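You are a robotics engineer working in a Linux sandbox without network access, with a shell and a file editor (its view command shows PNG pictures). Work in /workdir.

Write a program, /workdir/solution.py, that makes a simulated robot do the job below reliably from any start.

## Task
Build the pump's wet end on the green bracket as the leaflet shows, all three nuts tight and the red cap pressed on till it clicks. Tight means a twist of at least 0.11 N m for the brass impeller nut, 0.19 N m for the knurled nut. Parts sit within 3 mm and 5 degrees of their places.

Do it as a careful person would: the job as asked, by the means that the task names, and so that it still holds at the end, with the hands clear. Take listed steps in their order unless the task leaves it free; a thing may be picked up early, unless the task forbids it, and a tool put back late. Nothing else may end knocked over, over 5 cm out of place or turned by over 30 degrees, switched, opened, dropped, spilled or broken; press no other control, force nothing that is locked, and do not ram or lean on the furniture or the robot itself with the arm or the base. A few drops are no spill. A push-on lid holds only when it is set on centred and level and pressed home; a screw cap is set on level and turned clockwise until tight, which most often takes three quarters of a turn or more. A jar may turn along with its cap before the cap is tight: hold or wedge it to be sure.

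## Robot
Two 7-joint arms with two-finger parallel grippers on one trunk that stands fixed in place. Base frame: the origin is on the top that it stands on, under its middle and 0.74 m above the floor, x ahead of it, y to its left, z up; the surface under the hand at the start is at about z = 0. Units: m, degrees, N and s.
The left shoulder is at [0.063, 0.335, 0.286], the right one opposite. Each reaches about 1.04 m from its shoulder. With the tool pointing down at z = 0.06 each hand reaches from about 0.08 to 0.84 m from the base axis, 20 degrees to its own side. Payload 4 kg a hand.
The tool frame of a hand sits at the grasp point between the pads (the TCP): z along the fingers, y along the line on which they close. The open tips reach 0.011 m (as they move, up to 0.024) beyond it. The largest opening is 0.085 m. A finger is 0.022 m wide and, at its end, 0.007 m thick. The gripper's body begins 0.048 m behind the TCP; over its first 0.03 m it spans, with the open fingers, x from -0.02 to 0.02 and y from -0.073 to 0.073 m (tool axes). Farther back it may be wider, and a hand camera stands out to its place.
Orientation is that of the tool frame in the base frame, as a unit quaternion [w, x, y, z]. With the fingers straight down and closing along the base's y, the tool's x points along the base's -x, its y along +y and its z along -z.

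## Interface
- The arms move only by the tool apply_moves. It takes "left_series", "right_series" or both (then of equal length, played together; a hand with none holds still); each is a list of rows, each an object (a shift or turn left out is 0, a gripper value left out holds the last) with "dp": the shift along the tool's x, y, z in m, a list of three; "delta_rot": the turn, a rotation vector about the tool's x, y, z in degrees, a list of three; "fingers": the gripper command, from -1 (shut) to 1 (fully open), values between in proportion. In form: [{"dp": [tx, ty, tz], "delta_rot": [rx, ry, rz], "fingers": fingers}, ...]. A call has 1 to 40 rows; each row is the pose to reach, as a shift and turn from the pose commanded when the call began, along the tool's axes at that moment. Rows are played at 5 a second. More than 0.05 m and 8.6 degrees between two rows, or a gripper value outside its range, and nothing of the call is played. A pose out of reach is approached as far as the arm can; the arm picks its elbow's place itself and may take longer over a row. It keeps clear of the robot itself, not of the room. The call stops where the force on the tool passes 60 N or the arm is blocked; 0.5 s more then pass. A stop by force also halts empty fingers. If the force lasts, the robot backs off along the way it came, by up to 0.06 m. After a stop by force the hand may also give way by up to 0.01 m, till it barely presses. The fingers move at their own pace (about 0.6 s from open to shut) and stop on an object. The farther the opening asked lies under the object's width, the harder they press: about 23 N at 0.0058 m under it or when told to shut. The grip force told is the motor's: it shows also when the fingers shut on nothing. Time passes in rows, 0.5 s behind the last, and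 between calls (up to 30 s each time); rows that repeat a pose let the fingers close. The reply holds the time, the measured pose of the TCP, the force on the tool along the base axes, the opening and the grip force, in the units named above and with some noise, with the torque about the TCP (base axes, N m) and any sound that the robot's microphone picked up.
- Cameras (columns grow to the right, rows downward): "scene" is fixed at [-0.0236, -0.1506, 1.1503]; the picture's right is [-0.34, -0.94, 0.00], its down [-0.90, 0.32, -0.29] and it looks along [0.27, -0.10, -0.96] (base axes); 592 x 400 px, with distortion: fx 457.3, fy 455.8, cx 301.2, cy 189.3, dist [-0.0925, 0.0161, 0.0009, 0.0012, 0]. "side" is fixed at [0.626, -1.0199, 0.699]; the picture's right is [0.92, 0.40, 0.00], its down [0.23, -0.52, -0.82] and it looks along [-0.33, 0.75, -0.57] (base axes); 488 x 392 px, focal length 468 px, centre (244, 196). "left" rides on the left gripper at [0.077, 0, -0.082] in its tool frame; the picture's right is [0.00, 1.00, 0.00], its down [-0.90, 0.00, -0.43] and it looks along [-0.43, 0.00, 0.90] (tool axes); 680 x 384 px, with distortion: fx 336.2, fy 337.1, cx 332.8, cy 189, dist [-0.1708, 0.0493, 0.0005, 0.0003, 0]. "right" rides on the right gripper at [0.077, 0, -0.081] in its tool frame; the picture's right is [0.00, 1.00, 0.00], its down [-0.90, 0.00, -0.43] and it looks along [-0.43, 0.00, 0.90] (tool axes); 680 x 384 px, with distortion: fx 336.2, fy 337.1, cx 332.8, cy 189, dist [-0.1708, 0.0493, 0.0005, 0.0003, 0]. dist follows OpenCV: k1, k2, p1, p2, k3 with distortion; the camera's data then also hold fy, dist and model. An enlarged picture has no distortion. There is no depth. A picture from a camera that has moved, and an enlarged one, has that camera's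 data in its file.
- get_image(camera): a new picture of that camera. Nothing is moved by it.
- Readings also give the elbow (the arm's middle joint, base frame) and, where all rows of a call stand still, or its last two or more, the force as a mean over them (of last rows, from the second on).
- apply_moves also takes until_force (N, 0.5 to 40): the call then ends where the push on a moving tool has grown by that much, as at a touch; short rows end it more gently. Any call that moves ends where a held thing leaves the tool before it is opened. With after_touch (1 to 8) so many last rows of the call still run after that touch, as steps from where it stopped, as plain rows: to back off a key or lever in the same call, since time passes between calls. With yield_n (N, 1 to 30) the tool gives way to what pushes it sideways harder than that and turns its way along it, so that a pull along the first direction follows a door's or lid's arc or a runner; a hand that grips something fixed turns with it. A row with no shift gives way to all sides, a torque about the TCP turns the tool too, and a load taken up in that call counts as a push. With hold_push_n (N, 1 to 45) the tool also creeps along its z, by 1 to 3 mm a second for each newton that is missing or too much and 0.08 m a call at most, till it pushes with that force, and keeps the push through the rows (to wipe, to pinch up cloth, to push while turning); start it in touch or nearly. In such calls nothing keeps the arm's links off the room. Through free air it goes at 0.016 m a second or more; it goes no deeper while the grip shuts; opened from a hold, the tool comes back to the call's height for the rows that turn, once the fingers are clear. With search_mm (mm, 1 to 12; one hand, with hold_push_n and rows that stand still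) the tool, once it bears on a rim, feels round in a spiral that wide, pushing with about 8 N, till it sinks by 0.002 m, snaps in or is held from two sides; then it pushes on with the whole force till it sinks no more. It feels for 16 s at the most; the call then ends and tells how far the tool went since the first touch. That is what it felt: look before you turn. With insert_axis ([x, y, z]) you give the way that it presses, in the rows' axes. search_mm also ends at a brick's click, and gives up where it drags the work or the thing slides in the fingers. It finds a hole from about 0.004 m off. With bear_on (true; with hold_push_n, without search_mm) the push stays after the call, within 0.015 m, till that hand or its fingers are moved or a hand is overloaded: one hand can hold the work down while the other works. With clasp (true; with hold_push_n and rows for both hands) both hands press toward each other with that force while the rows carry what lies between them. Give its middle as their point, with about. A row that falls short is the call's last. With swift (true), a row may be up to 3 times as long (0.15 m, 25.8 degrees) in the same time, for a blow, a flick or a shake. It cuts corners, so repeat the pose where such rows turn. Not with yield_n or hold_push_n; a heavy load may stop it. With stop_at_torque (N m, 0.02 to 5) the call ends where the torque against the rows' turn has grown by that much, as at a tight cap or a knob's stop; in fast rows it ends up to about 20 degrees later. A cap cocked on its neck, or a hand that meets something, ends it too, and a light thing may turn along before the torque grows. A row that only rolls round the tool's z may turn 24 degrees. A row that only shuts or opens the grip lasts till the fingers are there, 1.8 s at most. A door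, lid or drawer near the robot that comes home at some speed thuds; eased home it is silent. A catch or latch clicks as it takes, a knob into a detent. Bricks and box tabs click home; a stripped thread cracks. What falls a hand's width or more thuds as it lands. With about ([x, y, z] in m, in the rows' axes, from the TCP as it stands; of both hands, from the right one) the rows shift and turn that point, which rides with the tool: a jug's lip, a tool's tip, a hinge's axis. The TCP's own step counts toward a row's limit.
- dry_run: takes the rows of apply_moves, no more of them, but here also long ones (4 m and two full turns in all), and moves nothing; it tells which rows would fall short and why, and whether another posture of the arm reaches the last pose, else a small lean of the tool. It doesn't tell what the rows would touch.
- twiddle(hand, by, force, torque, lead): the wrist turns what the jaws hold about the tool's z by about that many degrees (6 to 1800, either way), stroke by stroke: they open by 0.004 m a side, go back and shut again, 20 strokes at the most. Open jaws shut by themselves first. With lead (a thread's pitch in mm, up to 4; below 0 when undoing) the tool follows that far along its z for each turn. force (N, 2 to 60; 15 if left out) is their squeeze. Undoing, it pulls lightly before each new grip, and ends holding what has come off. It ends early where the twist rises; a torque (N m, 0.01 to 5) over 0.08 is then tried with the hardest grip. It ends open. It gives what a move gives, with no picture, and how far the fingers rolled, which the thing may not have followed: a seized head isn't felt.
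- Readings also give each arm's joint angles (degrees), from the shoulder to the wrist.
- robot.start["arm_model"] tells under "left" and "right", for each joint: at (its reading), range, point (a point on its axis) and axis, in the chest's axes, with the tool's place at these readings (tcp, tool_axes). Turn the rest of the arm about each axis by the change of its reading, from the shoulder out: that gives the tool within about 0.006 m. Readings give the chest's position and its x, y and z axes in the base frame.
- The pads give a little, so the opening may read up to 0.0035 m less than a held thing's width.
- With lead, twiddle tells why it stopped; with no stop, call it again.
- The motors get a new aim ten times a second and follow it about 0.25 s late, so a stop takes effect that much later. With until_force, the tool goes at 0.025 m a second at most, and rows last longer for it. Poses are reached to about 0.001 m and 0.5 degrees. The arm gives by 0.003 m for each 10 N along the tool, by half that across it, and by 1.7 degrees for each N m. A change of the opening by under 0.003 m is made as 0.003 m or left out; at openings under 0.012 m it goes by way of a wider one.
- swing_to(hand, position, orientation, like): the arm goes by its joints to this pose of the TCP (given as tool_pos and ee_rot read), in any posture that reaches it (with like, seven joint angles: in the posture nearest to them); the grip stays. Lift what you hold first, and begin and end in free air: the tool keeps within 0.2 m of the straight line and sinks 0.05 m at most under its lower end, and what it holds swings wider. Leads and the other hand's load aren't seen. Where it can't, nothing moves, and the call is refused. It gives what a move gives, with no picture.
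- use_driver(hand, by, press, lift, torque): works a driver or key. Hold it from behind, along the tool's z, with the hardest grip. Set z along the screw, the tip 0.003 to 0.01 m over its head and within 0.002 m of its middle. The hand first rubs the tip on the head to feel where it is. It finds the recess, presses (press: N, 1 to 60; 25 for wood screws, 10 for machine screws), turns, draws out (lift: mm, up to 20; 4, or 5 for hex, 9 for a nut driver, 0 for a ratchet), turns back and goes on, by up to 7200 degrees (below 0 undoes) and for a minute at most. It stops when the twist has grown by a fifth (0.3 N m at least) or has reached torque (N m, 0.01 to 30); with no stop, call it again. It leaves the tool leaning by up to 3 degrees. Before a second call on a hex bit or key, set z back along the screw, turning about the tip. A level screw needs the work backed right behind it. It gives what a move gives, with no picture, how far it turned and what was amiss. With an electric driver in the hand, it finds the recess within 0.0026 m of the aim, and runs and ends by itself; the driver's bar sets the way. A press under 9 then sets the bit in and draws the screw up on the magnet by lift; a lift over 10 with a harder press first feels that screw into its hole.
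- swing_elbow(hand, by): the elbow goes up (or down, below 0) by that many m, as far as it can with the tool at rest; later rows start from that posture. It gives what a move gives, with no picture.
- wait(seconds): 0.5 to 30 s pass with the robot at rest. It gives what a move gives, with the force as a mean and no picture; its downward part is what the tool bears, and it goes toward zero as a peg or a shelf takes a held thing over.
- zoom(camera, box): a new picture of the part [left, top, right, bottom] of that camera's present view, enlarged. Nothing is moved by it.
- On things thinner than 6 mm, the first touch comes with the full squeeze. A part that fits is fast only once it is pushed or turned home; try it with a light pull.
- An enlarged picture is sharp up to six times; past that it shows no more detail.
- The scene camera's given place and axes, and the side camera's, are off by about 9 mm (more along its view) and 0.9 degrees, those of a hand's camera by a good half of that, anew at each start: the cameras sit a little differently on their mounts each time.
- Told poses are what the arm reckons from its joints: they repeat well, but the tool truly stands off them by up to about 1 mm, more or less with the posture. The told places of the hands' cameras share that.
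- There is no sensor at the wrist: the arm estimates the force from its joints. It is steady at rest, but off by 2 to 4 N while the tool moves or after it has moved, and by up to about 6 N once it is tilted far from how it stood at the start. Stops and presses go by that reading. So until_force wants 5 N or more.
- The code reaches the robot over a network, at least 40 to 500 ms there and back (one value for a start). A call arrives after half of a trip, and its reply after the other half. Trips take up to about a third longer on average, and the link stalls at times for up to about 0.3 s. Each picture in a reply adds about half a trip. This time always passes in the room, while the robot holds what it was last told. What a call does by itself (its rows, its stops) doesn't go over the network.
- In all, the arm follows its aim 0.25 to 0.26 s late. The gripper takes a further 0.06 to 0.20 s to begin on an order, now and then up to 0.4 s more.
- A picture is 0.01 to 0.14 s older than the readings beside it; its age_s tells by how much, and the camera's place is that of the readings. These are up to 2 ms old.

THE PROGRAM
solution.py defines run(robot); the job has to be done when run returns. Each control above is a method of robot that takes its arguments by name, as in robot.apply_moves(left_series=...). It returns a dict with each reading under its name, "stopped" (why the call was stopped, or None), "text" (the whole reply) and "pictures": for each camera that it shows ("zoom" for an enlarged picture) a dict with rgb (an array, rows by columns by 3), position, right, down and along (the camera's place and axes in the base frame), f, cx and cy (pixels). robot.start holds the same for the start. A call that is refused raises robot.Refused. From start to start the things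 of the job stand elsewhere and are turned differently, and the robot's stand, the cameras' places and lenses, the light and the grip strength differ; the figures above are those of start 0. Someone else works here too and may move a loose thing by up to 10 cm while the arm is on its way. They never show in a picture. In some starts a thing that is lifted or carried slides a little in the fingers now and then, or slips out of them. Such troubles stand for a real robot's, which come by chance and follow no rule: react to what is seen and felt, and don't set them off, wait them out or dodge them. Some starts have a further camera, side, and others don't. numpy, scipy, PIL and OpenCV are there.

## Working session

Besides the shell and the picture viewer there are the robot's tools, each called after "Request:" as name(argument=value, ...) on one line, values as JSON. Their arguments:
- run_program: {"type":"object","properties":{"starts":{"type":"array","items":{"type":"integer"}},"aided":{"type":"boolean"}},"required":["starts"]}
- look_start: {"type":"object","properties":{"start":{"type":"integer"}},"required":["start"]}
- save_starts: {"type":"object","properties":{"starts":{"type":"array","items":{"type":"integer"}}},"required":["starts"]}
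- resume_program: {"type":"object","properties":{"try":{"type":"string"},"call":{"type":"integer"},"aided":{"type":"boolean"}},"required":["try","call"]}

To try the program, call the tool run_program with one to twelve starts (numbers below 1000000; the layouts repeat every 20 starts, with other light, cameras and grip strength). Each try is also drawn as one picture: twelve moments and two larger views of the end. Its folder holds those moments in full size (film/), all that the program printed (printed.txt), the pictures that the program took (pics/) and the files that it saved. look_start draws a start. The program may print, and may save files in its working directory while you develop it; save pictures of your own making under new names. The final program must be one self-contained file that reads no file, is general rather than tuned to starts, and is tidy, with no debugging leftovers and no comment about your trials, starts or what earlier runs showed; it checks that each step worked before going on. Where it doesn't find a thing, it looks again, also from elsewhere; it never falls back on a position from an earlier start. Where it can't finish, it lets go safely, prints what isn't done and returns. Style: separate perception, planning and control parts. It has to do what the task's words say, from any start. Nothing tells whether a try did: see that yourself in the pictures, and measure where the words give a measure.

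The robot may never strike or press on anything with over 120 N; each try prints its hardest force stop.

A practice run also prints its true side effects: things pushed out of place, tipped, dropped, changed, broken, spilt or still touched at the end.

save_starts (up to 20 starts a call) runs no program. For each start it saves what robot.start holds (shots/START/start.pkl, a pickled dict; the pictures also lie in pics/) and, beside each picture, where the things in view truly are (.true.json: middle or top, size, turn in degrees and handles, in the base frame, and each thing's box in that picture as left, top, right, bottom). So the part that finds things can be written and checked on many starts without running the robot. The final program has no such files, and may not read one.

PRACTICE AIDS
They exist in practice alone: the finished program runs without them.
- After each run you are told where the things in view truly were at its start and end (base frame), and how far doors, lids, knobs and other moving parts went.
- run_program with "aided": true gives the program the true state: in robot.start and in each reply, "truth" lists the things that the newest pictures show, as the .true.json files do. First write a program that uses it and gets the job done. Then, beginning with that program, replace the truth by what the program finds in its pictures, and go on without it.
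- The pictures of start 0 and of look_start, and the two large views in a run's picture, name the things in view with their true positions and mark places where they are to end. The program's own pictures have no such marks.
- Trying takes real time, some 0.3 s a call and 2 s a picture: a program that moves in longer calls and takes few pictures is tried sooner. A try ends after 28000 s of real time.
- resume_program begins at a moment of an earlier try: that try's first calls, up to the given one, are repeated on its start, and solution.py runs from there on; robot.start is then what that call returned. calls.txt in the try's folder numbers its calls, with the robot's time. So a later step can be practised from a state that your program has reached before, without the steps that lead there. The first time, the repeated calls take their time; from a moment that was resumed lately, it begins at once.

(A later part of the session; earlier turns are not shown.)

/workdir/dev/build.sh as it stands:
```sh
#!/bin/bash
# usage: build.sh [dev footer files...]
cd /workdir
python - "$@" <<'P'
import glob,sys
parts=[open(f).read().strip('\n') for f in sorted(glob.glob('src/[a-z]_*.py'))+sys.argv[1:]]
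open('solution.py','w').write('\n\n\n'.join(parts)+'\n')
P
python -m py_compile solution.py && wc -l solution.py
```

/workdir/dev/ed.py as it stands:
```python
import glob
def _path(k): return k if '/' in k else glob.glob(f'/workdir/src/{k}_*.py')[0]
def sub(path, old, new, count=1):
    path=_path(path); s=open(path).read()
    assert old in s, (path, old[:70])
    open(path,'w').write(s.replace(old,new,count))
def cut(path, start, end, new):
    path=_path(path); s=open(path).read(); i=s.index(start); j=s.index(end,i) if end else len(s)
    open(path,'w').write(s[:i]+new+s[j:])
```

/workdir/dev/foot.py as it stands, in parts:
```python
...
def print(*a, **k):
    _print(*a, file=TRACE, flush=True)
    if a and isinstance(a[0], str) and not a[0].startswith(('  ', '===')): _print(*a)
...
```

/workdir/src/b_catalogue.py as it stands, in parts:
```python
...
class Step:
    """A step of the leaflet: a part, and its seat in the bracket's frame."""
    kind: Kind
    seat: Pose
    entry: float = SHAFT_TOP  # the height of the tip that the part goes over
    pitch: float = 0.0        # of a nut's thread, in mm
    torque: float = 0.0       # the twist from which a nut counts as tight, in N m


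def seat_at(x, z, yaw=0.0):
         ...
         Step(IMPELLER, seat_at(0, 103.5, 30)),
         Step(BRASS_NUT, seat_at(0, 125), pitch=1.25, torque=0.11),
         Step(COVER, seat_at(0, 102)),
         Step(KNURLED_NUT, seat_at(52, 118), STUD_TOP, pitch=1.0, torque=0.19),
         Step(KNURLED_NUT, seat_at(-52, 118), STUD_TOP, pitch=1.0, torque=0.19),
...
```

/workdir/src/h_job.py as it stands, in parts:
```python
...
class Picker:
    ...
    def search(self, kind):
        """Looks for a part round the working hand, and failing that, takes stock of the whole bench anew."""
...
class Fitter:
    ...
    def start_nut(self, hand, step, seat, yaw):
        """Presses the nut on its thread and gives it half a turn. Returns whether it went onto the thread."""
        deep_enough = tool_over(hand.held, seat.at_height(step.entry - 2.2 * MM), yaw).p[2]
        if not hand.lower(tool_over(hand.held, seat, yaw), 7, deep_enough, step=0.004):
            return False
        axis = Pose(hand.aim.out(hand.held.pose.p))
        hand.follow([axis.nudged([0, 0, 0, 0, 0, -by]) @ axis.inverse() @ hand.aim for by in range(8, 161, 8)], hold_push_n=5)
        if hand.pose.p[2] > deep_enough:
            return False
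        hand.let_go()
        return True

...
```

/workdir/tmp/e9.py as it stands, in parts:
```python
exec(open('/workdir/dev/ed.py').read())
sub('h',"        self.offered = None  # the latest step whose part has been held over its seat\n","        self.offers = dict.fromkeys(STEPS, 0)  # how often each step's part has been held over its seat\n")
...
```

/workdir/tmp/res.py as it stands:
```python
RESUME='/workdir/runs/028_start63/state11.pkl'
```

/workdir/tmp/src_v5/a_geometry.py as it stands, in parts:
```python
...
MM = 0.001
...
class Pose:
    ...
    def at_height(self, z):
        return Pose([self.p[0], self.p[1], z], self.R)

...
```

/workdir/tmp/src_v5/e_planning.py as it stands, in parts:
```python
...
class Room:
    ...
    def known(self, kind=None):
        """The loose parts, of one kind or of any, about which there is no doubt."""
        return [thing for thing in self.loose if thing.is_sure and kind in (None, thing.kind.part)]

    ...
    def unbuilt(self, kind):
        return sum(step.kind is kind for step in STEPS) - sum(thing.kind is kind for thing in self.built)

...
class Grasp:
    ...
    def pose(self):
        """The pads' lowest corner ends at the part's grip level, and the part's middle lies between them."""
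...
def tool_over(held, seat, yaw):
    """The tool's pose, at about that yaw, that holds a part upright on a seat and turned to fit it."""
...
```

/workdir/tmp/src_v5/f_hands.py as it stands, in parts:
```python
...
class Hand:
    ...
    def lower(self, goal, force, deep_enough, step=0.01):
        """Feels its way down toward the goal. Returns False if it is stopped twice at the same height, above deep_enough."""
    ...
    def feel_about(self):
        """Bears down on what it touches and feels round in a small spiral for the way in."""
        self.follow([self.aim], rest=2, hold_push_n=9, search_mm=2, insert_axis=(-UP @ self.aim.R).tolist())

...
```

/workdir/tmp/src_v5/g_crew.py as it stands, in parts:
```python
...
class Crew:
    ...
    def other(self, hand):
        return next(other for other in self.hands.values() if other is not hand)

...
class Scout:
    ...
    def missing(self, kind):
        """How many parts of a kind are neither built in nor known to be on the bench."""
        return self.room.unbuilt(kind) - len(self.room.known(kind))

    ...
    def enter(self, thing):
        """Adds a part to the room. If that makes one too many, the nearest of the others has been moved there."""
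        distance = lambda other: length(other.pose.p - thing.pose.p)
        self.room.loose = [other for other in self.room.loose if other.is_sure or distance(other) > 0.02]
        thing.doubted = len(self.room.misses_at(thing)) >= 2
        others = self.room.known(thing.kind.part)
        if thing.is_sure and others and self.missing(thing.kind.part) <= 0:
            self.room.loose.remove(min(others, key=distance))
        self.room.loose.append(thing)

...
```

```bash
cd /workdir; cat > tmp/e.py <<'EOF'
exec(open('/workdir/dev/ed.py').read())
sub('g','''If that makes one too many, the nearest of the others has been moved there."""''','''If that makes one too many stand upright, the nearest of them has been moved there."""''')
sub('g','''        others = self.room.known(thing.kind.part)
        if thing.is_sure and others and self.missing(thing.kind.part) <= 0:
''','''        others = [other for other in self.room.known(thing.kind) if other.kind is thing.kind]
        if thing.is_sure and len(others) >= self.room.unbuilt(thing.kind) > 0:
''')
EOF
python tmp/e.py; sed -n 455,493p runs/033_start77/trace.txt | cut -c1-215; sed -n 507,535p runs/033_start77/trace.txt | cut -c1-215
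```

```text
  #467 t=1096.6 apply l n=3 {'until_force': 8} p=[175.2, -92.5, 28.4] yaw=134.8 F=[-0.7, 0.4, 1.5] w=36.7 q=[62, 42, -18, 107, 23, 34, -50] 
  #468 t=1097.9 apply l n=2  p=[175.2, -92.7, 28.6] yaw=134.8 F=[-0.9, 0.4, 1.4] w=36.7 q=[62, 42, -18, 107, 23, 34, -50] 
  close knurled nut [174.5, -92.4, -0.2] yaw=-45.5 tilt=0.0 s=0.63  | true-est [-0.5, -0.6, 0.7] tilt 0
  #470 t=1100.1 apply l n=2  p=[175.2, -92.6, 28.5] yaw=134.8 F=[-0.7, 0.5, 1.6] w=24.0 q=[62, 42, -18, 107, 23, 34, -50] 
  #471 t=1101.4 apply l n=2  p=[175.6, -92.6, 84.0] yaw=134.8 F=[-0.3, -0.6, -0.1] w=24.0 q=[59, 37, -23, 105, 21, 42, -49] 
  #472 t=1107.3 apply l n=24  p=[335.5, 93.5, 174.6] yaw=-144.9 F=[-1.0, 1.0, 0.0] w=24.0 q=[35, 17, -8, 113, 4, 49, -79] 
  held knurled nut [-2.4, 0.3, 28.7] yaw=-179.5 tilt=0.8 s=0.69 was [-0.7, 0.0, 28.7] -179.7  | true-est [0.2, 0.7, 0.8] tilt 0
  refit [-0.62, -0.1, 0.09] -0.05 0.78
  #475 t=1110.1 apply l n=3  p=[336.2, 94.4, 163.7] yaw=-144.9 F=[-0.9, -0.7, 1.9] w=24.0 q=[35, 18, -8, 114, 4, 47, -80] 
  #476 t=1111.8 apply l n=4  p=[336.3, 95.1, 162.9] yaw=-144.9 F=[0.1, -1.3, 0.2] w=24.0 q=[35, 18, -8, 114, 4, 47, -79] 
  #477 t=1113.5 apply l n=4  p=[335.7, 94.7, 162.5] yaw=-144.8 F=[-0.2, -0.1, -0.1] w=24.0 q=[34, 19, -8, 114, 4, 48, -79] 
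  #478 t=1115.2 apply l n=6 {'until_force': 7} p=[335.0, 93.9, 156.5] yaw=-145.0 F=[-2.5, -1.9, 0.4] w=24.0 q=[35, 19, -8, 115, 4, 46, -79] {'stopped': 'stopped in row 4 (left hand): the force on the tool changed by
  #479 t=1116.3 apply l n=1  p=[335.7, 94.2, 157.2] yaw=-144.9 F=[-1.5, -0.5, 1.5] w=24.0 q=[34, 19, -8, 115, 4, 47, -79] 
  #480 t=1117.6 apply l n=2  p=[336.0, 95.0, 159.4] yaw=-144.9 F=[0.2, -0.1, -0.1] w=24.0 q=[34, 19, -8, 114, 4, 47, -79] 
  #481 t=1119.1 apply l n=5 {'until_force': 7} p=[335.5, 94.2, 156.7] yaw=-144.9 F=[-1.9, -1.5, 1.4] w=24.0 q=[34, 19, -8, 115, 4, 46, -79] {'stopped': 'stopped in row 3 (left hand): the force on the tool changed by
  #482 t=1120.2 apply l n=1  p=[335.6, 94.3, 156.8] yaw=-144.9 F=[-2.4, -1.7, 1.7] w=24.0 q=[34, 19, -8, 115, 4, 46, -79] 
  #483 t=1121.3 apply l n=1  p=[335.7, 94.8, 173.8] yaw=-144.8 F=[0.2, 0.5, -1.5] w=24.0 q=[34, 18, -8, 113, 3, 50, -79] 
  #484 t=1124.2 apply l n=10  p=[337.0, 93.6, 173.9] yaw=-179.7 F=[-0.6, 0.0, -0.6] w=24.0 q=[28, 18, -15, 113, 6, 50, -47] 
  held knurled nut [-2.7, 0.2, 28.9] yaw=-179.3 tilt=1.0 s=0.44 was [-2.4, 0.3, 28.7] -179.5  | true-est [-0.1, 0.4, 0.5] tilt 1
  refit [-0.18, -0.19, 0.09] -0.03 0.81
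  #487 t=1127.0 apply l n=3  p=[337.5, 93.3, 163.2] yaw=-179.7 F=[0.1, -0.8, 1.7] w=24.0 q=[29, 19, -15, 114, 6, 48, -47] 
  #488 t=1128.6 apply l n=6 {'until_force': 7} p=[337.9, 92.8, 157.9] yaw=-179.7 F=[-0.1, -0.4, 2.7] w=24.0 q=[29, 20, -15, 114, 7, 47, -48] {'stopped': 'stopped in row 3 (left hand): the force on the tool changed b
  #489 t=1129.7 apply l n=1  p=[337.9, 92.8, 157.9] yaw=-179.7 F=[-0.2, -0.6, 2.3] w=24.0 q=[29, 20, -15, 114, 7, 47, -48] 
  #490 t=1131.0 apply l n=2  p=[337.3, 93.3, 161.3] yaw=-179.7 F=[-0.1, -0.3, -0.3] w=24.0 q=[29, 20, -15, 114, 7, 47, -47] 
  #491 t=1132.5 apply l n=5 {'until_force': 7} p=[337.6, 93.2, 158.1] yaw=-179.7 F=[-0.3, 0.3, 1.0] w=24.0 q=[29, 20, -15, 114, 7, 47, -48] {'stopped': 'stopped in row 3 (left hand): the force on the tool changed by
  #492 t=1133.6 apply l n=1  p=[337.7, 93.2, 158.1] yaw=-179.7 F=[-0.1, 0.0, 0.5] w=24.0 q=[29, 20, -15, 114, 7, 47, -48] 
  #493 t=1134.7 apply l n=1  p=[337.2, 93.3, 174.0] yaw=-179.7 F=[-0.6, -0.1, -0.4] w=24.0 q=[28, 18, -15, 113, 6, 50, -47] 
  #494 t=1138.7 apply l n=15  p=[335.7, 95.7, 173.9] yaw=-110.2 F=[-0.8, -0.5, 0.2] w=24.0 q=[40, 17, 0, 114, 0, 49, -110] 
  held knurled nut [-2.6, 0.4, 28.5] yaw=-179.0 tilt=1.5 s=0.46 was [-2.7, 0.2, 28.9] -179.3  | true-est [-0.8, 0.7, 0.2] tilt 1
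  refit [-0.07, -0.46, 0.09] 0.05 0.77
  #497 t=1141.5 apply l n=3  p=[334.6, 95.5, 162.3] yaw=-110.2 F=[-0.6, 0.5, 1.1] w=24.0 q=[41, 18, 0, 115, 0, 47, -110] 
  #498 t=1143.2 apply l n=4  p=[335.7, 95.3, 163.0] yaw=-110.2 F=[-0.4, 0.0, -0.1] w=24.0 q=[40, 18, 0, 115, 0, 47, -110] 
  #499 t=1144.9 apply l n=4  p=[334.9, 95.5, 162.1] yaw=-110.2 F=[0.1, 0.3, 0.1] w=24.0 q=[41, 18, 0, 115, 0, 47, -110] 
  #500 t=1146.5 apply l n=5 {'until_force': 7} p=[334.6, 94.3, 157.1] yaw=-110.2 F=[-0.7, -0.8, 0.4] w=24.0 q=[41, 19, 0, 115, 0, 46, -110] {'stopped': 'stopped in row 4 (left hand): the force on the tool changed by
  #501 t=1147.6 apply l n=1  p=[335.3, 95.0, 157.1] yaw=-110.4 F=[-1.1, -3.3, 0.2] w=24.0 q=[40, 19, 0, 115, 0, 46, -110] 
  #502 t=1148.9 apply l n=2  p=[335.3, 95.6, 159.5] yaw=-110.2 F=[-0.2, -1.0, -1.1] w=24.0 q=[41, 18, 1, 115, 0, 46, -110] 
  #503 t=1150.4 apply l n=5 {'until_force': 7} p=[334.5, 94.6, 156.5] yaw=-110.4 F=[-0.9, -1.9, 1.2] w=24.0 q=[41, 19, 0, 115, 0, 46, -110] {'stopped': 'stopped in row 3 (left hand): the force on the tool changed by
  #504 t=1151.5 apply l n=1  p=[334.7, 95.0, 157.0] yaw=-110.2 F=[-0.4, -1.7, 1.1] w=24.0 q=[41, 19, 0, 115, 0, 46, -110] 
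  #505 t=1152.6 apply l n=1  p=[335.7, 95.4, 173.2] yaw=-110.2 F=[-0.4, 0.4, -0.6] w=24.0 q=[41, 17, 1, 114, 0, 49, -110] 
  #519 t=1176.0 apply l n=3 {'until_force': 8} p=[175.9, -92.6, 27.9] yaw=134.1 F=[-0.2, -0.3, 0.8] w=37.2 q=[63, 42, -17, 108, 21, 33, -48] 
  #520 t=1177.4 apply l n=2  p=[176.0, -92.8, 28.1] yaw=134.1 F=[-0.1, -0.3, 0.8] w=37.2 q=[63, 42, -17, 108, 21, 33, -48] 
  close knurled nut [176.1, -93.2, -0.2] yaw=-58.4 tilt=0.0 s=0.64  | true-est [-0.1, -0.8, 0.7] tilt 0
  #522 t=1179.7 apply l n=2  p=[176.1, -92.7, 28.1] yaw=134.5 F=[0.0, -0.8, 1.6] w=24.8 q=[63, 42, -17, 107, 21, 33, -48] 
  #523 t=1181.0 apply l n=2  p=[176.7, -92.6, 83.7] yaw=134.5 F=[-0.5, 0.0, -0.6] w=24.8 q=[61, 36, -20, 105, 18, 42, -45] 
  #524 t=1185.8 apply l n=19  p=[334.8, 94.3, 173.0] yaw=145.2 F=[-1.0, 0.0, 1.3] w=24.8 q=[23, 19, -22, 113, 9, 50, -15] 
  held knurled nut [-1.5, 0.4, 28.0] yaw=-167.0 tilt=0.6 s=0.53 was [0.3, 0.0, 28.3] -167.2  | true-est [-0.0, 0.0, 0.6] tilt 1
  refit [-0.22, 0.28, 0.09] -0.01 0.79
  #527 t=1188.7 apply l n=3  p=[336.3, 94.2, 162.0] yaw=145.2 F=[0.7, -0.2, 0.4] w=24.8 q=[23, 20, -22, 114, 10, 48, -16] 
  #528 t=1190.3 apply l n=4  p=[335.8, 93.1, 162.2] yaw=145.2 F=[0.8, 0.4, 0.5] w=24.8 q=[23, 20, -22, 114, 10, 48, -16] 
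  #529 t=1191.9 apply l n=6 {'until_force': 7} p=[336.3, 93.0, 157.7] yaw=145.2 F=[0.0, -0.6, 2.9] w=24.8 q=[23, 21, -22, 114, 10, 47, -16] {'stopped': 'stopped in row 3 (left hand): the force on the tool changed by
  #530 t=1193.0 apply l n=1  p=[336.3, 93.0, 157.7] yaw=145.2 F=[0.0, -0.7, 2.7] w=24.8 q=[23, 21, -22, 114, 10, 47, -16] 
  #531 t=1194.3 apply l n=2  p=[336.5, 92.8, 160.5] yaw=145.2 F=[0.1, -0.5, -0.4] w=24.8 q=[23, 20, -22, 114, 10, 48, -16] 
  #532 t=1195.7 apply l n=5 {'until_force': 7} p=[336.4, 92.9, 157.4] yaw=145.2 F=[-0.4, -0.1, 2.3] w=24.8 q=[23, 21, -22, 114, 10, 47, -16] {'stopped': 'stopped in row 3 (left hand): the force on the tool changed b
  #533 t=1196.8 apply l n=1  p=[336.5, 92.9, 157.4] yaw=145.2 F=[-0.2, -0.3, 1.8] w=24.8 q=[23, 21, -22, 114, 10, 47, -16] 
  #534 t=1198.0 apply l n=1  p=[335.6, 92.7, 173.5] yaw=145.2 F=[0.1, 0.1, -0.9] w=24.8 q=[23, 19, -22, 113, 9, 50, -15] 
  #535 t=1201.7 apply l n=14  p=[335.6, 94.3, 172.7] yaw=-144.8 F=[0.6, -0.4, 0.7] w=24.8 q=[35, 18, -6, 113, 3, 49, -78] 
  held knurled nut [-1.7, 0.4, 28.1] yaw=-167.0 tilt=1.5 s=0.74 was [-1.5, 0.4, 28.0] -167.0  | true-est [0.4, 0.5, -0.0] tilt 1
  refit [-0.26, -0.03, 0.09] -0.05 0.77
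  #538 t=1204.5 apply l n=3  p=[335.0, 94.1, 161.9] yaw=-144.8 F=[1.0, -0.4, 1.7] w=24.8 q=[36, 18, -6, 114, 3, 47, -79] 
  #539 t=1206.2 apply l n=4  p=[336.2, 94.2, 162.0] yaw=-144.8 F=[0.8, -0.2, 1.0] w=24.8 q=[35, 19, -6, 114, 3, 47, -78] 
  #540 t=1207.9 apply l n=4  p=[335.1, 94.4, 162.8] yaw=-144.8 F=[0.3, -0.7, 0.4] w=24.8 q=[36, 18, -6, 114, 3, 47, -78] 
  #541 t=1209.6 apply l n=4  p=[335.6, 94.6, 161.8] yaw=-144.8 F=[0.8, -0.7, 0.6] w=24.8 q=[35, 19, -6, 114, 3, 47, -78] 
  #542 t=1211.1 apply l n=5 {'until_force': 7} p=[336.4, 94.5, 157.4] yaw=-144.8 F=[0.2, -0.2, 2.4] w=24.8 q=[36, 19, -6, 115, 3, 46, -78] {'stopped': 'stopped in row 3 (left hand): the force on the tool changed by 
  #543 t=1212.2 apply l n=1  p=[336.4, 94.4, 157.4] yaw=-144.8 F=[0.3, -0.1, 2.2] w=24.8 q=[36, 19, -6, 115, 3, 46, -78] 
  #544 t=1213.6 apply l n=2  p=[336.4, 94.5, 160.4] yaw=-144.8 F=[-0.1, 0.2, -0.1] w=24.8 q=[36, 19, -6, 114, 3, 47, -78] 
  #545 t=1215.1 apply l n=5 {'until_force': 7} p=[336.1, 94.7, 157.4] yaw=-144.8 F=[-0.6, -0.1, 1.4] w=24.8 q=[36, 19, -6, 115, 3, 46, -78] {'stopped': 'stopped in row 3 (left hand): the force on the tool changed by
  #546 t=1216.2 apply l n=1  p=[336.1, 94.7, 157.4] yaw=-144.8 F=[-0.6, 0.2, 1.2] w=24.8 q=[36, 19, -6, 115, 3, 46, -78] 
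  #547 t=1217.3 apply l n=1  p=[335.6, 94.5, 172.9] yaw=-144.8 F=[-0.2, -0.9, -0.6] w=24.8 q=[35, 17, -6, 113, 3, 49, -78] 
```

```bash
cd /workdir; sed -n 536,560p runs/033_start77/trace.txt | cut -c1-200; cat > tmp/n1.py <<'EOF'
import re,glob
for f in sorted(glob.glob('/workdir/runs/0[23][3-8]_*/trace.txt')):
    out=[];h=None
    for l in open(f,errors='replace'):
        m=re.match(r'  held (knurled|brass) nut \[(.*?)\].*true-est \[(.*?)\]',l)
        if m: h=float(m[2].split(',')[2]); te=eval('['+m[3]+']'); out.append(f"\n    {m[1][0]} te={te}:"); top=130 if m[1][0]=='k' else 136; continue
        if l.startswith(('===','Trouble')) or 'twidd' in l: h=None
        if h is not None and ("'until_force': 7" in l or 'hold_push' in l):
            z=float(re.search(r'p=\[(.*?)\]',l)[1].split(',')[2]); out.append(f"{'P' if 'hold' in l else ''}{z-h-top:.1f}")
    if f.split('/')[3][:3] in ('028','033'): print(f.split('/')[3],' '.join(out))
EOF
python tmp/n1.py
```

```text
  #548 t=1220.3 apply l n=10  p=[336.5, 93.6, 172.5] yaw=-179.5 F=[-0.9, 1.1, 0.7] w=24.8 q=[29, 18, -14, 113, 5, 49, -46] 
  held knurled nut [-1.8, 0.3, 28.1] yaw=-166.9 tilt=1.7 s=0.52 was [-1.7, 0.4, 28.1] -167.0  | true-est [-0.3, 0.0, 0.1] tilt 1
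  refit [-0.2, 0.06, 0.09] -0.03 0.81
  #551 t=1223.1 apply l n=3  p=[336.5, 93.7, 162.1] yaw=-179.5 F=[0.4, -1.0, 1.8] w=24.8 q=[30, 19, -14, 114, 6, 47, -47] 
  #552 t=1224.8 apply l n=6 {'until_force': 7} p=[336.9, 93.8, 156.7] yaw=-179.5 F=[-0.1, -0.1, 0.8] w=24.8 q=[30, 20, -13, 114, 6, 46, -47] {'stopped': 'stopped in row 4 (left hand): the force on the
  #553 t=1225.9 apply l n=1  p=[337.1, 93.7, 157.1] yaw=-179.5 F=[-0.2, -0.2, 0.8] w=24.8 q=[30, 20, -13, 114, 6, 46, -47] 
  #554 t=1227.2 apply l n=2  p=[336.5, 93.8, 159.9] yaw=-179.5 F=[0.3, -0.6, -0.2] w=24.8 q=[30, 19, -13, 114, 6, 47, -47] 
  #555 t=1228.7 apply l n=5 {'until_force': 7} p=[335.9, 93.4, 155.7] yaw=-179.5 F=[-0.7, 0.2, 0.7] w=24.8 q=[30, 20, -13, 115, 6, 46, -47] {'stopped': 'stopped in row 3 (left hand): the force on the 
  #556 t=1229.8 apply l n=1  p=[336.1, 93.4, 155.8] yaw=-179.5 F=[-0.5, -0.1, 0.8] w=24.8 q=[30, 20, -13, 115, 6, 46, -47] 
  #557 t=1234.9 apply l n=20 {'hold_push_n': 5} p=[333.9, 93.0, 151.6] yaw=20.1 F=[-1.1, 0.8, 4.3] w=24.8 q=[2, 30, -54, 114, 31, 51, 87] 
  #558 t=1236.4 apply l n=2  p=[333.5, 92.7, 150.6] yaw=20.1 F=[-0.1, 0.3, 1.6] w=34.0 q=[2, 30, -54, 114, 31, 51, 87] 
  #559 t=1237.9 apply l n=3  p=[333.6, 92.7, 150.7] yaw=20.1 F=[-0.1, 0.2, 1.6] w=34.0 q=[2, 30, -54, 114, 31, 51, 87] 
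  seated knurled nut [334.9, 93.3, 124.3] yaw=-129.9 tilt=0.5 s=0.28 off [0.2, -0.0, 6.4]  | true-est [-1.0, -0.3, -0.8] tilt 0
  #561 t=1240.0 apply l n=3  p=[333.8, 92.8, 153.5] yaw=20.2 F=[-0.3, -0.6, -0.9] w=34.0 q=[2, 30, -54, 114, 30, 52, 88] 
  #562 t=1241.8 apply l n=4  p=[334.9, 93.7, 154.6] yaw=20.2 F=[0.3, 0.0, 0.2] w=34.0 q=[1, 30, -54, 114, 30, 52, 88] 
  #563 t=1247.3 apply l n=23  p=[334.6, 93.6, 154.1] yaw=179.5 F=[0.7, 0.0, 0.3] w=34.0 q=[31, 20, -12, 115, 5, 46, -46] 
  #564 t=1249.0 apply l n=4  p=[335.2, 93.1, 153.8] yaw=-159.8 F=[-1.8, 0.4, 1.0] w=34.0 q=[35, 20, -7, 115, 3, 46, -64] 
  #565 t=1311.8 twidd l n=0 {'by': 900.0, 'force': 15, 'torque': 0.22, 'lead': 1.0} p=[334.2, 92.8, 151.7] yaw=20.0 F=[0.4, 0.0, 1.1] w=37.5 q=[4, 29, -51, 113, 28, 52, 91] {'fingers rolled': 900.0, '
  #566 t=1313.3 apply l n=3  p=[334.2, 92.8, 151.7] yaw=20.0 F=[0.4, -0.1, 1.1] w=37.5 q=[4, 29, -51, 113, 28, 52, 91] 
  seated knurled nut [335.1, 93.3, 121.4] yaw=-127.8 tilt=0.9 s=0.26 off [0.3, -0.0, 3.5]  | true-est [-1.2, -0.4, 0.1] tilt 0
  #568 t=1315.4 apply l n=3  p=[334.9, 92.8, 154.0] yaw=20.0 F=[-0.3, -0.7, -0.6] w=37.5 q=[3, 29, -51, 113, 28, 52, 91] 
  #569 t=1317.1 apply l n=4  p=[335.2, 93.1, 154.4] yaw=20.0 F=[0.2, 0.5, -0.2] w=37.5 q=[4, 28, -51, 114, 28, 51, 90] 
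  #570 t=1322.6 apply l n=23  p=[334.0, 93.5, 154.6] yaw=179.2 F=[1.0, 0.4, 0.1] w=37.5 q=[33, 19, -10, 115, 4, 45, -44] 
  #571 t=1324.3 apply l n=4  p=[334.1, 93.1, 154.2] yaw=-159.8 F=[0.2, 0.2, 1.2] w=37.5 q=[37, 19, -5, 116, 2, 45, -63] 
  #572 t=1387.1 twidd l n=0 {'by': 900.0, 'force': 15, 'torque': 0.22, 'lead': 1.0} p=[334.2, 92.8, 152.0] yaw=20.2 F=[-0.2, -0.1, 0.3] w=37.2 q=[5, 28, -51, 114, 29, 51, 89] {'fingers rolled': 900.0,
028_start61 
    b te=[-0.1, -0.9, 0.8]: -4.0 P-4.4 
    k te=[-1.0, 0.5, 0.1]: -1.8 -1.7 
    k te=[-0.1, 1.2, -0.3]: -1.7 -2.1 
    k te=[-0.5, 1.2, 0.1]: -6.0 P-6.6 
    k te=[-0.2, 1.1, 0.5]: -6.4 P-7.1
028_start62 
    b te=[0.1, 1.0, 0.7]: -3.8 P-4.3 
    k te=[0.8, 0.9, 0.5]: -3.0 P-7.2 
    k te=[-0.9, 0.0, 0.9]: -1.6 -7.3 P-7.8
028_start63 
    b te=[1.6, 1.9, 2.0]: -5.0 P-5.8 
    k te=[-0.5, 0.6, 0.3]: -6.5 P-7.2 
    k te=[0.1, 1.1, 0.7]: -6.3 P-6.9
028_start65 
    b te=[0.9, 0.7, -0.3]: -3.9 P-4.5 
    k te=[0.3, 0.3, 0.8]: -6.9 P-7.3 
    k te=[0.0, 0.8, 1.0]: -7.3 P-8.0
028_start66 
    b te=[-1.1, 1.7, 2.0]: 
    b te=[-0.6, 0.6, 0.1]: -3.5 P-4.2 
    k te=[-0.0, 1.2, 1.0]: -6.9 P-7.7 
    k te=[-1.2, 0.7, 0.2]: -6.7 P-7.0
028_start71 
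    b te=[0.3, -0.1, 0.7]: -3.3 P-3.8 
    k te=[0.8, -0.3, 0.8]: -7.2 P-7.8 
    k te=[1.2, 0.0, 1.4]: -7.0 P-7.4
033_start60 
033_start64 
    b te=[-0.0, 0.2, 0.6]: -3.6 P-4.1 
    k te=[-0.3, 0.6, 0.4]: -6.8 P-7.3 
    k te=[0.3, -0.4, 0.8]: -7.1 P-7.6
033_start67 
    b te=[-0.1, -0.6, 0.4]: -3.1 P-3.6 
    k te=[-1.0, -0.4, 0.6]: -6.3 P-6.7 
    k te=[-0.6, -0.1, 0.9]: -6.5 P-6.7
033_start68 
    b te=[0.3, 0.1, 0.4]: -3.3 P-3.8 
    k te=[-0.6, 0.2, 0.3]: -6.8 P-7.4 
    k te=[0.3, 0.3, 0.9]: -6.5 P-7.1
033_start69 
    b te=[1.2, 0.8, -0.1]: -3.5 P-4.0 
    k te=[1.7, 0.7, 0.2]: -6.4 P-7.1 
    k te=[0.7, 0.5, 0.5]: -6.3 P-6.5
033_start70 
    b te=[-0.2, -0.6, 0.4]: -3.7 P-4.5 
    k te=[0.1, -0.5, 0.4]: -7.1 P-7.5 
    k te=[0.2, -0.4, 1.2]: -2.2 -6.9 P-7.6
033_start77 
    b te=[-0.0, 0.1, 0.2]: -3.0 P-3.7 
    k te=[-0.2, 0.5, 1.1]: -1.0 -1.1 
    k te=[-0.3, -0.2, 0.5]: -0.9 -1.0 
    k te=[-0.5, 1.6, 1.1]: -6.7 P-7.2 
    k te=[0.2, 0.7, 0.8]: -2.2 -2.0 
    k te=[-0.1, 0.4, 0.5]: -1.0 -0.8 
    k te=[-0.8, 0.7, 0.2]: -1.4 -2.0 
    k te=[-0.0, 0.0, 0.6]: -0.3 -0.6 
    k te=[0.4, 0.5, -0.0]: -0.7 -0.7 
    k te=[-0.3, 0.0, 0.1]: -1.4 -2.4 P-6.5
033_start91 
    b te=[-0.4, 0.5, 0.2]: -3.2 P-3.4 
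    k te=[1.8, 1.3, 0.9]: -6.8 P-7.2 
    k te=[1.1, 1.3, 1.2]: -2.2 P-6.9
```

```bash
cd /workdir; cat > tmp/e.py <<'EOF'
exec(open('/workdir/dev/ed.py').read())
sub('h','''        deep_enough = tool_over(hand.held, seat.at_height(step.entry - 2.2 * MM), yaw).p[2]
        if not hand.lower(tool_over(hand.held, seat, yaw), 7, deep_enough, step=0.004):
            return False
''','''        deep_enough = tool_over(hand.held, seat.at_height(step.entry - step.lead_in), yaw).p[2]
        if not hand.lower(tool_over(hand.held, seat, yaw), 7, deep_enough, step=0.004):
            hand.feel_about()
            if hand.pose.p[2] > deep_enough + 2 * MM:
                return False
''')
sub('b','''    torque: float = 0.0       # the twist from which a nut counts as tight, in N m
''','''    torque: float = 0.0       # the twist from which a nut counts as tight, in N m
    lead_in: float = 0.0      # how far at least a nut drops over the tip before its thread takes
''')
sub('b','pitch=1.25, torque=0.11)','pitch=1.25, torque=0.11, lead_in=2.2 * MM)')
sub('b','pitch=1.0, torque=0.19)','pitch=1.0, torque=0.19, lead_in=4.2 * MM)',2)
sub('h','deep_enough + 2 * MM:\n                return False','deep_enough + step.lead_in / 2:\n                return False')
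EOF
python tmp/e.py; grep -a "=== step 1[01]" runs/033_start77/trace.txt; echo "RESUME='/workdir/runs/033_start77/state10.pkl'" > tmp/res.py; dev/build.sh dev/dbg.py tmp/res.py dev/foot.py; ls runs/033_start77 | head -30
```

```text
=== step 10 knurled nut call 383 real 592
=== step 11 knurled nut call 442 real 729
2462 solution.py
calls.txt
film
film.png
log.pkl
pics
printed.txt
solution.py
state0.pkl
state1.pkl
state10.pkl
state11.pkl
state12.pkl
state2.pkl
state3.pkl
state4.pkl
state5.pkl
state6.pkl
state7.pkl
state8.pkl
state9.pkl
trace.txt
```

Request:
resume_program(try="033_start77", call=383, aided=true)

```text
start 77: the program ran to its end; ended at 1459 s after 161 calls; force stops 0; side effects: none; picture: runs/034_start77/film.png
truly, at the start (base frame, m): ceramic seal ring middle [0.668, 0.202, 0.005], turned -155.0 degrees; spring seal middle [0.371, 0.251, 0.008], turned 116.0 degrees; steel seal chamber middle [0.486, 0.406, 0.014], turned 50.0 degrees; impeller middle [0.544, 0.13, 0.011], turned 136.0 degrees; impeller middle [0.169, 0.138, 0.011], turned -120.0 degrees; impeller middle [0.436, 0.169, 0.011], turned 132.0 degrees; diffuser ring middle [0.124, -0.063, 0.013], turned -139.0 degrees; diffuser ring middle [0.42, -0.008, 0.013], turned -84.0 degrees; inlet cover middle [-0.072, -0.15, 0.027], turned -45.0 degrees; brass impeller nut middle [0.323, 0.172, 0.008], turned -68.0 degrees; knurled nut middle [0.155, -0.27, 0.009], turned -162.0 degrees; knurled nut middle [0.161, -0.133, 0.009], turned 154.0 degrees; red dust cap middle [0.262, 0.276, 0.008], turned 160.0 degrees; leaflet middle [0.564, -0.109, 0.133], turned -135.0 degrees
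truly, at the end (base frame, m): ceramic seal ring middle [0.297, 0.057, 0.038], turned 138.0 degrees; spring seal middle [0.297, 0.056, 0.051], turned 18.0 degrees; steel seal chamber middle [0.297, 0.057, 0.048], turned 79.0 degrees; impeller middle [0.297, 0.057, 0.07], turned 165.0 degrees; impeller middle [0.297, 0.057, 0.114], turned -76.0 degrees; impeller middle [0.297, 0.057, 0.092], turned 165.0 degrees; diffuser ring middle [0.297, 0.056, 0.092], turned 141.0 degrees; diffuser ring middle [0.297, 0.056, 0.07], turned -119.0 degrees; inlet cover middle [0.297, 0.056, 0.129], turned 45.0 degrees; brass impeller nut middle [0.297, 0.057, 0.134], turned 0.0 degrees; knurled nut middle [0.334, 0.093, 0.126], turned 52.0 degrees; knurled nut middle [0.26, 0.02, 0.126], turned -153.0 degrees; red dust cap middle [0.297, 0.056, 0.151], turned 130.0 degrees
The wet end is built.
real 432 cpu 8
```

```bash
cd /workdir; grep -a -A12 "held knurled" runs/034_start77/trace.txt | cut -c1-330 | grep -a "held\|until\|hold_push"
```

```text
  held knurled nut [-2.6, 0.4, 28.2] yaw=120.0 tilt=0.5 s=0.76 was [-0.5, 0.0, 27.5] 120.1  | true-est [0.3, 1.1, 0.6] tilt 0
  #404 t=876.5 apply l n=6 {'until_force': 7} p=[263.6, 20.8, 157.1] yaw=-154.9 F=[-0.1, -0.4, 1.3] w=24.0 q=[82, 22, 34, 114, -16, 49, -65] {'stopped': 'stopped in row 4 (left hand): the force on the tool changed by as much as was asked; the commanded pose now li', 'stopped in row 4 (left hand)': "the force on the tool changed 
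  #407 t=880.3 apply l n=5 {'until_force': 7} p=[263.7, 20.8, 157.0] yaw=-154.9 F=[0.1, -0.1, 2.0] w=24.0 q=[82, 22, 34, 114, -16, 49, -65] {'stopped': 'stopped in row 3 (left hand): the force on the tool changed by as much as was asked; the commanded pose now li', 'stopped in row 3 (left hand)': "the force on the tool changed b
  #409 t=885.6 apply l n=3 {'hold_push_n': 9, 'search_mm': 2, 'insert_axis': [1.2246467991473527e-16, 0.0, 0.9999999999999996]} p=[261.0, 19.8, 151.6] yaw=-155.0 F=[-0.3, -0.5, 2.2] w=24.0 q=[82, 22, 33, 115, -16, 47, -64] {'stopped': 'stopped in row 3 (left hand): it sank and bears again, or is held from two sides; the commande
  #410 t=890.7 apply l n=20 {'hold_push_n': 5} p=[259.9, 18.8, 151.3] yaw=45.3 F=[3.1, 7.3, 4.8] w=24.0 q=[50, 21, -10, 114, 5, 46, 72] 
  held knurled nut [-1.5, 0.3, 28.3] yaw=-59.7 tilt=0.7 s=0.75 was [1.0, 0.0, 28.3] -59.8  | true-est [-0.1, 0.3, 0.5] tilt 1
  #468 t=1125.7 apply l n=6 {'until_force': 7} p=[335.6, 94.6, 157.9] yaw=-144.9 F=[-0.7, 0.1, 2.7] w=24.8 q=[39, 19, -2, 115, 1, 47, -76] {'stopped': 'stopped in row 3 (left hand): the force on the tool changed by as much as was asked; the commanded pose now li', 'stopped in row 3 (left hand)': "the force on the tool changed by
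  #471 t=1129.5 apply l n=5 {'until_force': 7} p=[335.5, 94.5, 157.6] yaw=-144.9 F=[0.6, -0.2, 2.7] w=24.8 q=[39, 19, -2, 115, 1, 47, -76] {'stopped': 'stopped in row 3 (left hand): the force on the tool changed by as much as was asked; the commanded pose now li', 'stopped in row 3 (left hand)': "the force on the tool changed by
  #473 t=1135.5 apply l n=3 {'hold_push_n': 9, 'search_mm': 2, 'insert_axis': [1.2246467991473532e-16, 0.0, 1.0]} p=[333.8, 92.7, 152.2] yaw=-144.8 F=[0.7, 0.2, 3.2] w=24.8 q=[40, 20, -2, 115, 1, 46, -77] {'stopped': 'stopped in row 3 (left hand): it sank and bears again, or is held from two sides; the commanded pose is now th',
  #474 t=1140.6 apply l n=20 {'hold_push_n': 5} p=[333.9, 93.0, 151.8] yaw=55.4 F=[2.3, 4.2, 5.2] w=24.8 q=[10, 25, -41, 115, 22, 48, 61] 
```

```bash
cd /workdir; echo "RESUME='/workdir/runs/033_start60/state6.pkl'" > tmp/res.py; dev/build.sh dev/dbg.py tmp/res.py dev/foot.py; sed -n 213,235p runs/033_start60/trace.txt | cut -c1-200
```

```text
2462 solution.py
=== step 6 diffuser ring call 233 real 270
  #235 t=347.2 apply l n=35  p=[274.7, -425.7, 88.4] yaw=75.1 F=[1.2, -0.5, 0.0] w=72.0 q=[64, 69, -21, 34, 9, 62, 32] 
  recognise [('diffu', 0.75)] [275.0, -426.0] -> diffuser ring [275.3, -426.2, -0.8] yaw=0.0 tilt=0.0 s=0.69  | true-est [-0.3, 0.2, 1.3] tilt 0
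  take left lean=20 yaw=75 cost=82 suits=False
  scan 1 0.5 s; missing {}
  #238 t=349.3 apply l n=3  p=[275.6, -426.3, 52.6] yaw=75.1 F=[2.2, -0.9, 0.1] w=72.0 q=[64, 71, -21, 36, 9, 58, 33] 
  close diffuser ring [275.3, -425.8, -0.8] yaw=0.0 tilt=0.0 s=0.69  | true-est [-0.3, -0.2, 1.3] tilt 0
  #240 t=351.1 apply l n=3 {'until_force': 8} p=[275.2, -426.0, 35.1] yaw=75.1 F=[0.5, -1.7, 1.1] w=72.0 q=[64, 73, -21, 36, 10, 56, 33] 
  #241 t=352.1 apply l n=2  p=[275.2, -426.1, 35.4] yaw=75.1 F=[0.5, -1.6, 1.1] w=72.0 q=[64, 72, -21, 36, 10, 56, 33] 
  close diffuser ring [275.2, -426.1, -1.1] yaw=0.0 tilt=0.0 s=0.69  | true-est [-0.2, 0.1, 1.6] tilt 0
  #243 t=354.1 apply l n=2  p=[275.3, -426.3, 35.4] yaw=75.1 F=[0.5, -1.8, 3.3] w=59.1 q=[64, 73, -21, 36, 10, 56, 33] 
  #244 t=355.1 apply l n=2  p=[274.6, -425.2, 89.7] yaw=75.1 F=[0.4, -1.3, -0.2] w=59.1 q=[64, 69, -21, 34, 9, 62, 32] 
  #246 t=362.9 apply l n=40  p=[191.6, -39.4, 178.2] yaw=58.1 F=[0.2, -3.1, -0.2] w=0.0 q=[24, 21, -41, 118, -5, 36, 63] {'stopped': 'stopped in row 28 (left hand): the held thing left the tool; the c
Trouble with the diffuser ring: the diffuser ring left the fingers.
  #247 t=364.2 apply l n=2  p=[191.6, -39.5, 178.6] yaw=58.1 F=[0.8, -3.6, 0.1] w=29.9 q=[24, 21, -41, 118, -5, 36, 63] 
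  #248 t=365.2 apply l n=2  p=[191.2, -39.3, 200.3] yaw=58.1 F=[0.7, -1.8, -0.2] w=29.9 q=[23, 18, -42, 116, -6, 41, 63] 
  #250 t=369.4 apply l n=16  p=[143.2, 21.1, 300.1] yaw=140.1 F=[0.6, -2.1, 0.7] w=85.1 q=[25, -10, -52, 116, 4, 56, -40] 
  recognise [('diffu', 0.71), ('diffu', 0.68)] [229.0, -75.0] -> diffuser ring90 [227.3, -73.3, -1.7] yaw=-41.3 tilt=0.0 s=0.77  | true-est [1.7, -0.7, 1.7] tilt 90
  recognise [('diffu', 0.18)] [-50.0, -320.0] -> None  | true-est [279.2, 245.9, 17.5] tilt 90
  recognise [('diffu', 0.15)] [36.0, -46.0] -> None  | true-est [193.5, -27.9, 17.5] tilt 90
  scan 4 9.3 s; missing {}
  #259 t=378.8 apply l n=11  p=[226.8, -73.6, 92.6] yaw=138.8 F=[-0.2, -1.6, 0.6] w=72.5 q=[39, 41, -43, 105, 37, 49, -60] 
  recognise [('diffu', 0.77)] [227.0, -73.0] -> diffuser ring90 [226.6, -72.7, -1.6] yaw=-41.4 tilt=0.0 s=0.63  | true-est [2.4, -1.3, 1.6] tilt 90
```

Request:
resume_program(try="033_start60", call=233, aided=true)

```text
start 60: the program ran to its end; ended at 1364 s after 379 calls; force stops 0; side effects: none; picture: runs/035_start60/film.png
truly, at the start (base frame, m): ceramic seal ring middle [0.322, 0.009, 0.005], turned -21.0 degrees; spring seal middle [0.243, -0.159, 0.008], turned 63.0 degrees; steel seal chamber middle [0.12, 0.189, 0.014], turned 18.0 degrees; impeller middle [0.108, -0.118, 0.011], turned -20.0 degrees; impeller middle [0.16, -0.17, 0.011], turned 139.0 degrees; impeller middle [0.19, -0.092, 0.011], turned -131.0 degrees; diffuser ring middle [0.275, -0.426, 0.013], turned 15.0 degrees; diffuser ring middle [0.56, -0.439, 0.013], turned 135.0 degrees; inlet cover middle [0.58, -0.252, 0.027], turned 70.0 degrees; brass impeller nut middle [0.5, -0.164, 0.008], turned 28.0 degrees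; knurled nut middle [0.715, -0.413, 0.009], turned -132.0 degrees; knurled nut middle [0.473, -0.293, 0.009], turned 126.0 degrees; red dust cap middle [0.461, -0.03, 0.008], turned 44.0 degrees; leaflet middle [0.586, 0.077, 0.133], turned -46.0 degrees
truly, at the end (base frame, m): spring seal middle [0.367, -0.127, 0.051], turned 46.0 degrees; steel seal chamber middle [0.368, -0.128, 0.048], turned 108.0 degrees; impeller middle [0.368, -0.127, 0.092], turned 12.0 degrees; impeller middle [0.368, -0.127, 0.114], turned 74.0 degrees; impeller middle [0.368, -0.127, 0.07], turned -166.0 degrees; diffuser ring middle [0.368, -0.128, 0.092], turned -67.0 degrees; diffuser ring middle [0.368, -0.128, 0.07], turned 114.0 degrees; inlet cover middle [0.368, -0.127, 0.129], turned 134.0 degrees; brass impeller nut middle [0.368, -0.127, 0.133], turned 116.0 degrees; knurled nut middle [0.331, -0.09, 0.126], turned 78.0 degrees; knurled nut middle [0.405, -0.164, 0.127], turned -46.0 degrees; red dust cap middle [0.368, -0.127, 0.152], turned 93.0 degrees; leaflet middle [0.586, 0.077, 0.133], turned -46.0 degrees
Trouble with the diffuser ring: the diffuser ring left the fingers.
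Trouble with the diffuser ring: the diffuser ring left the fingers.
Trouble with the inlet cover: the inlet cover left the fingers.
Trouble with the knurled nut: the knurled nut left the fingers.
The wet end is built.
real 789 cpu 48
```

```bash
cd /workdir; dev/build.sh dev/dbg.py dev/foot.py
```

```text
2459 solution.py
```

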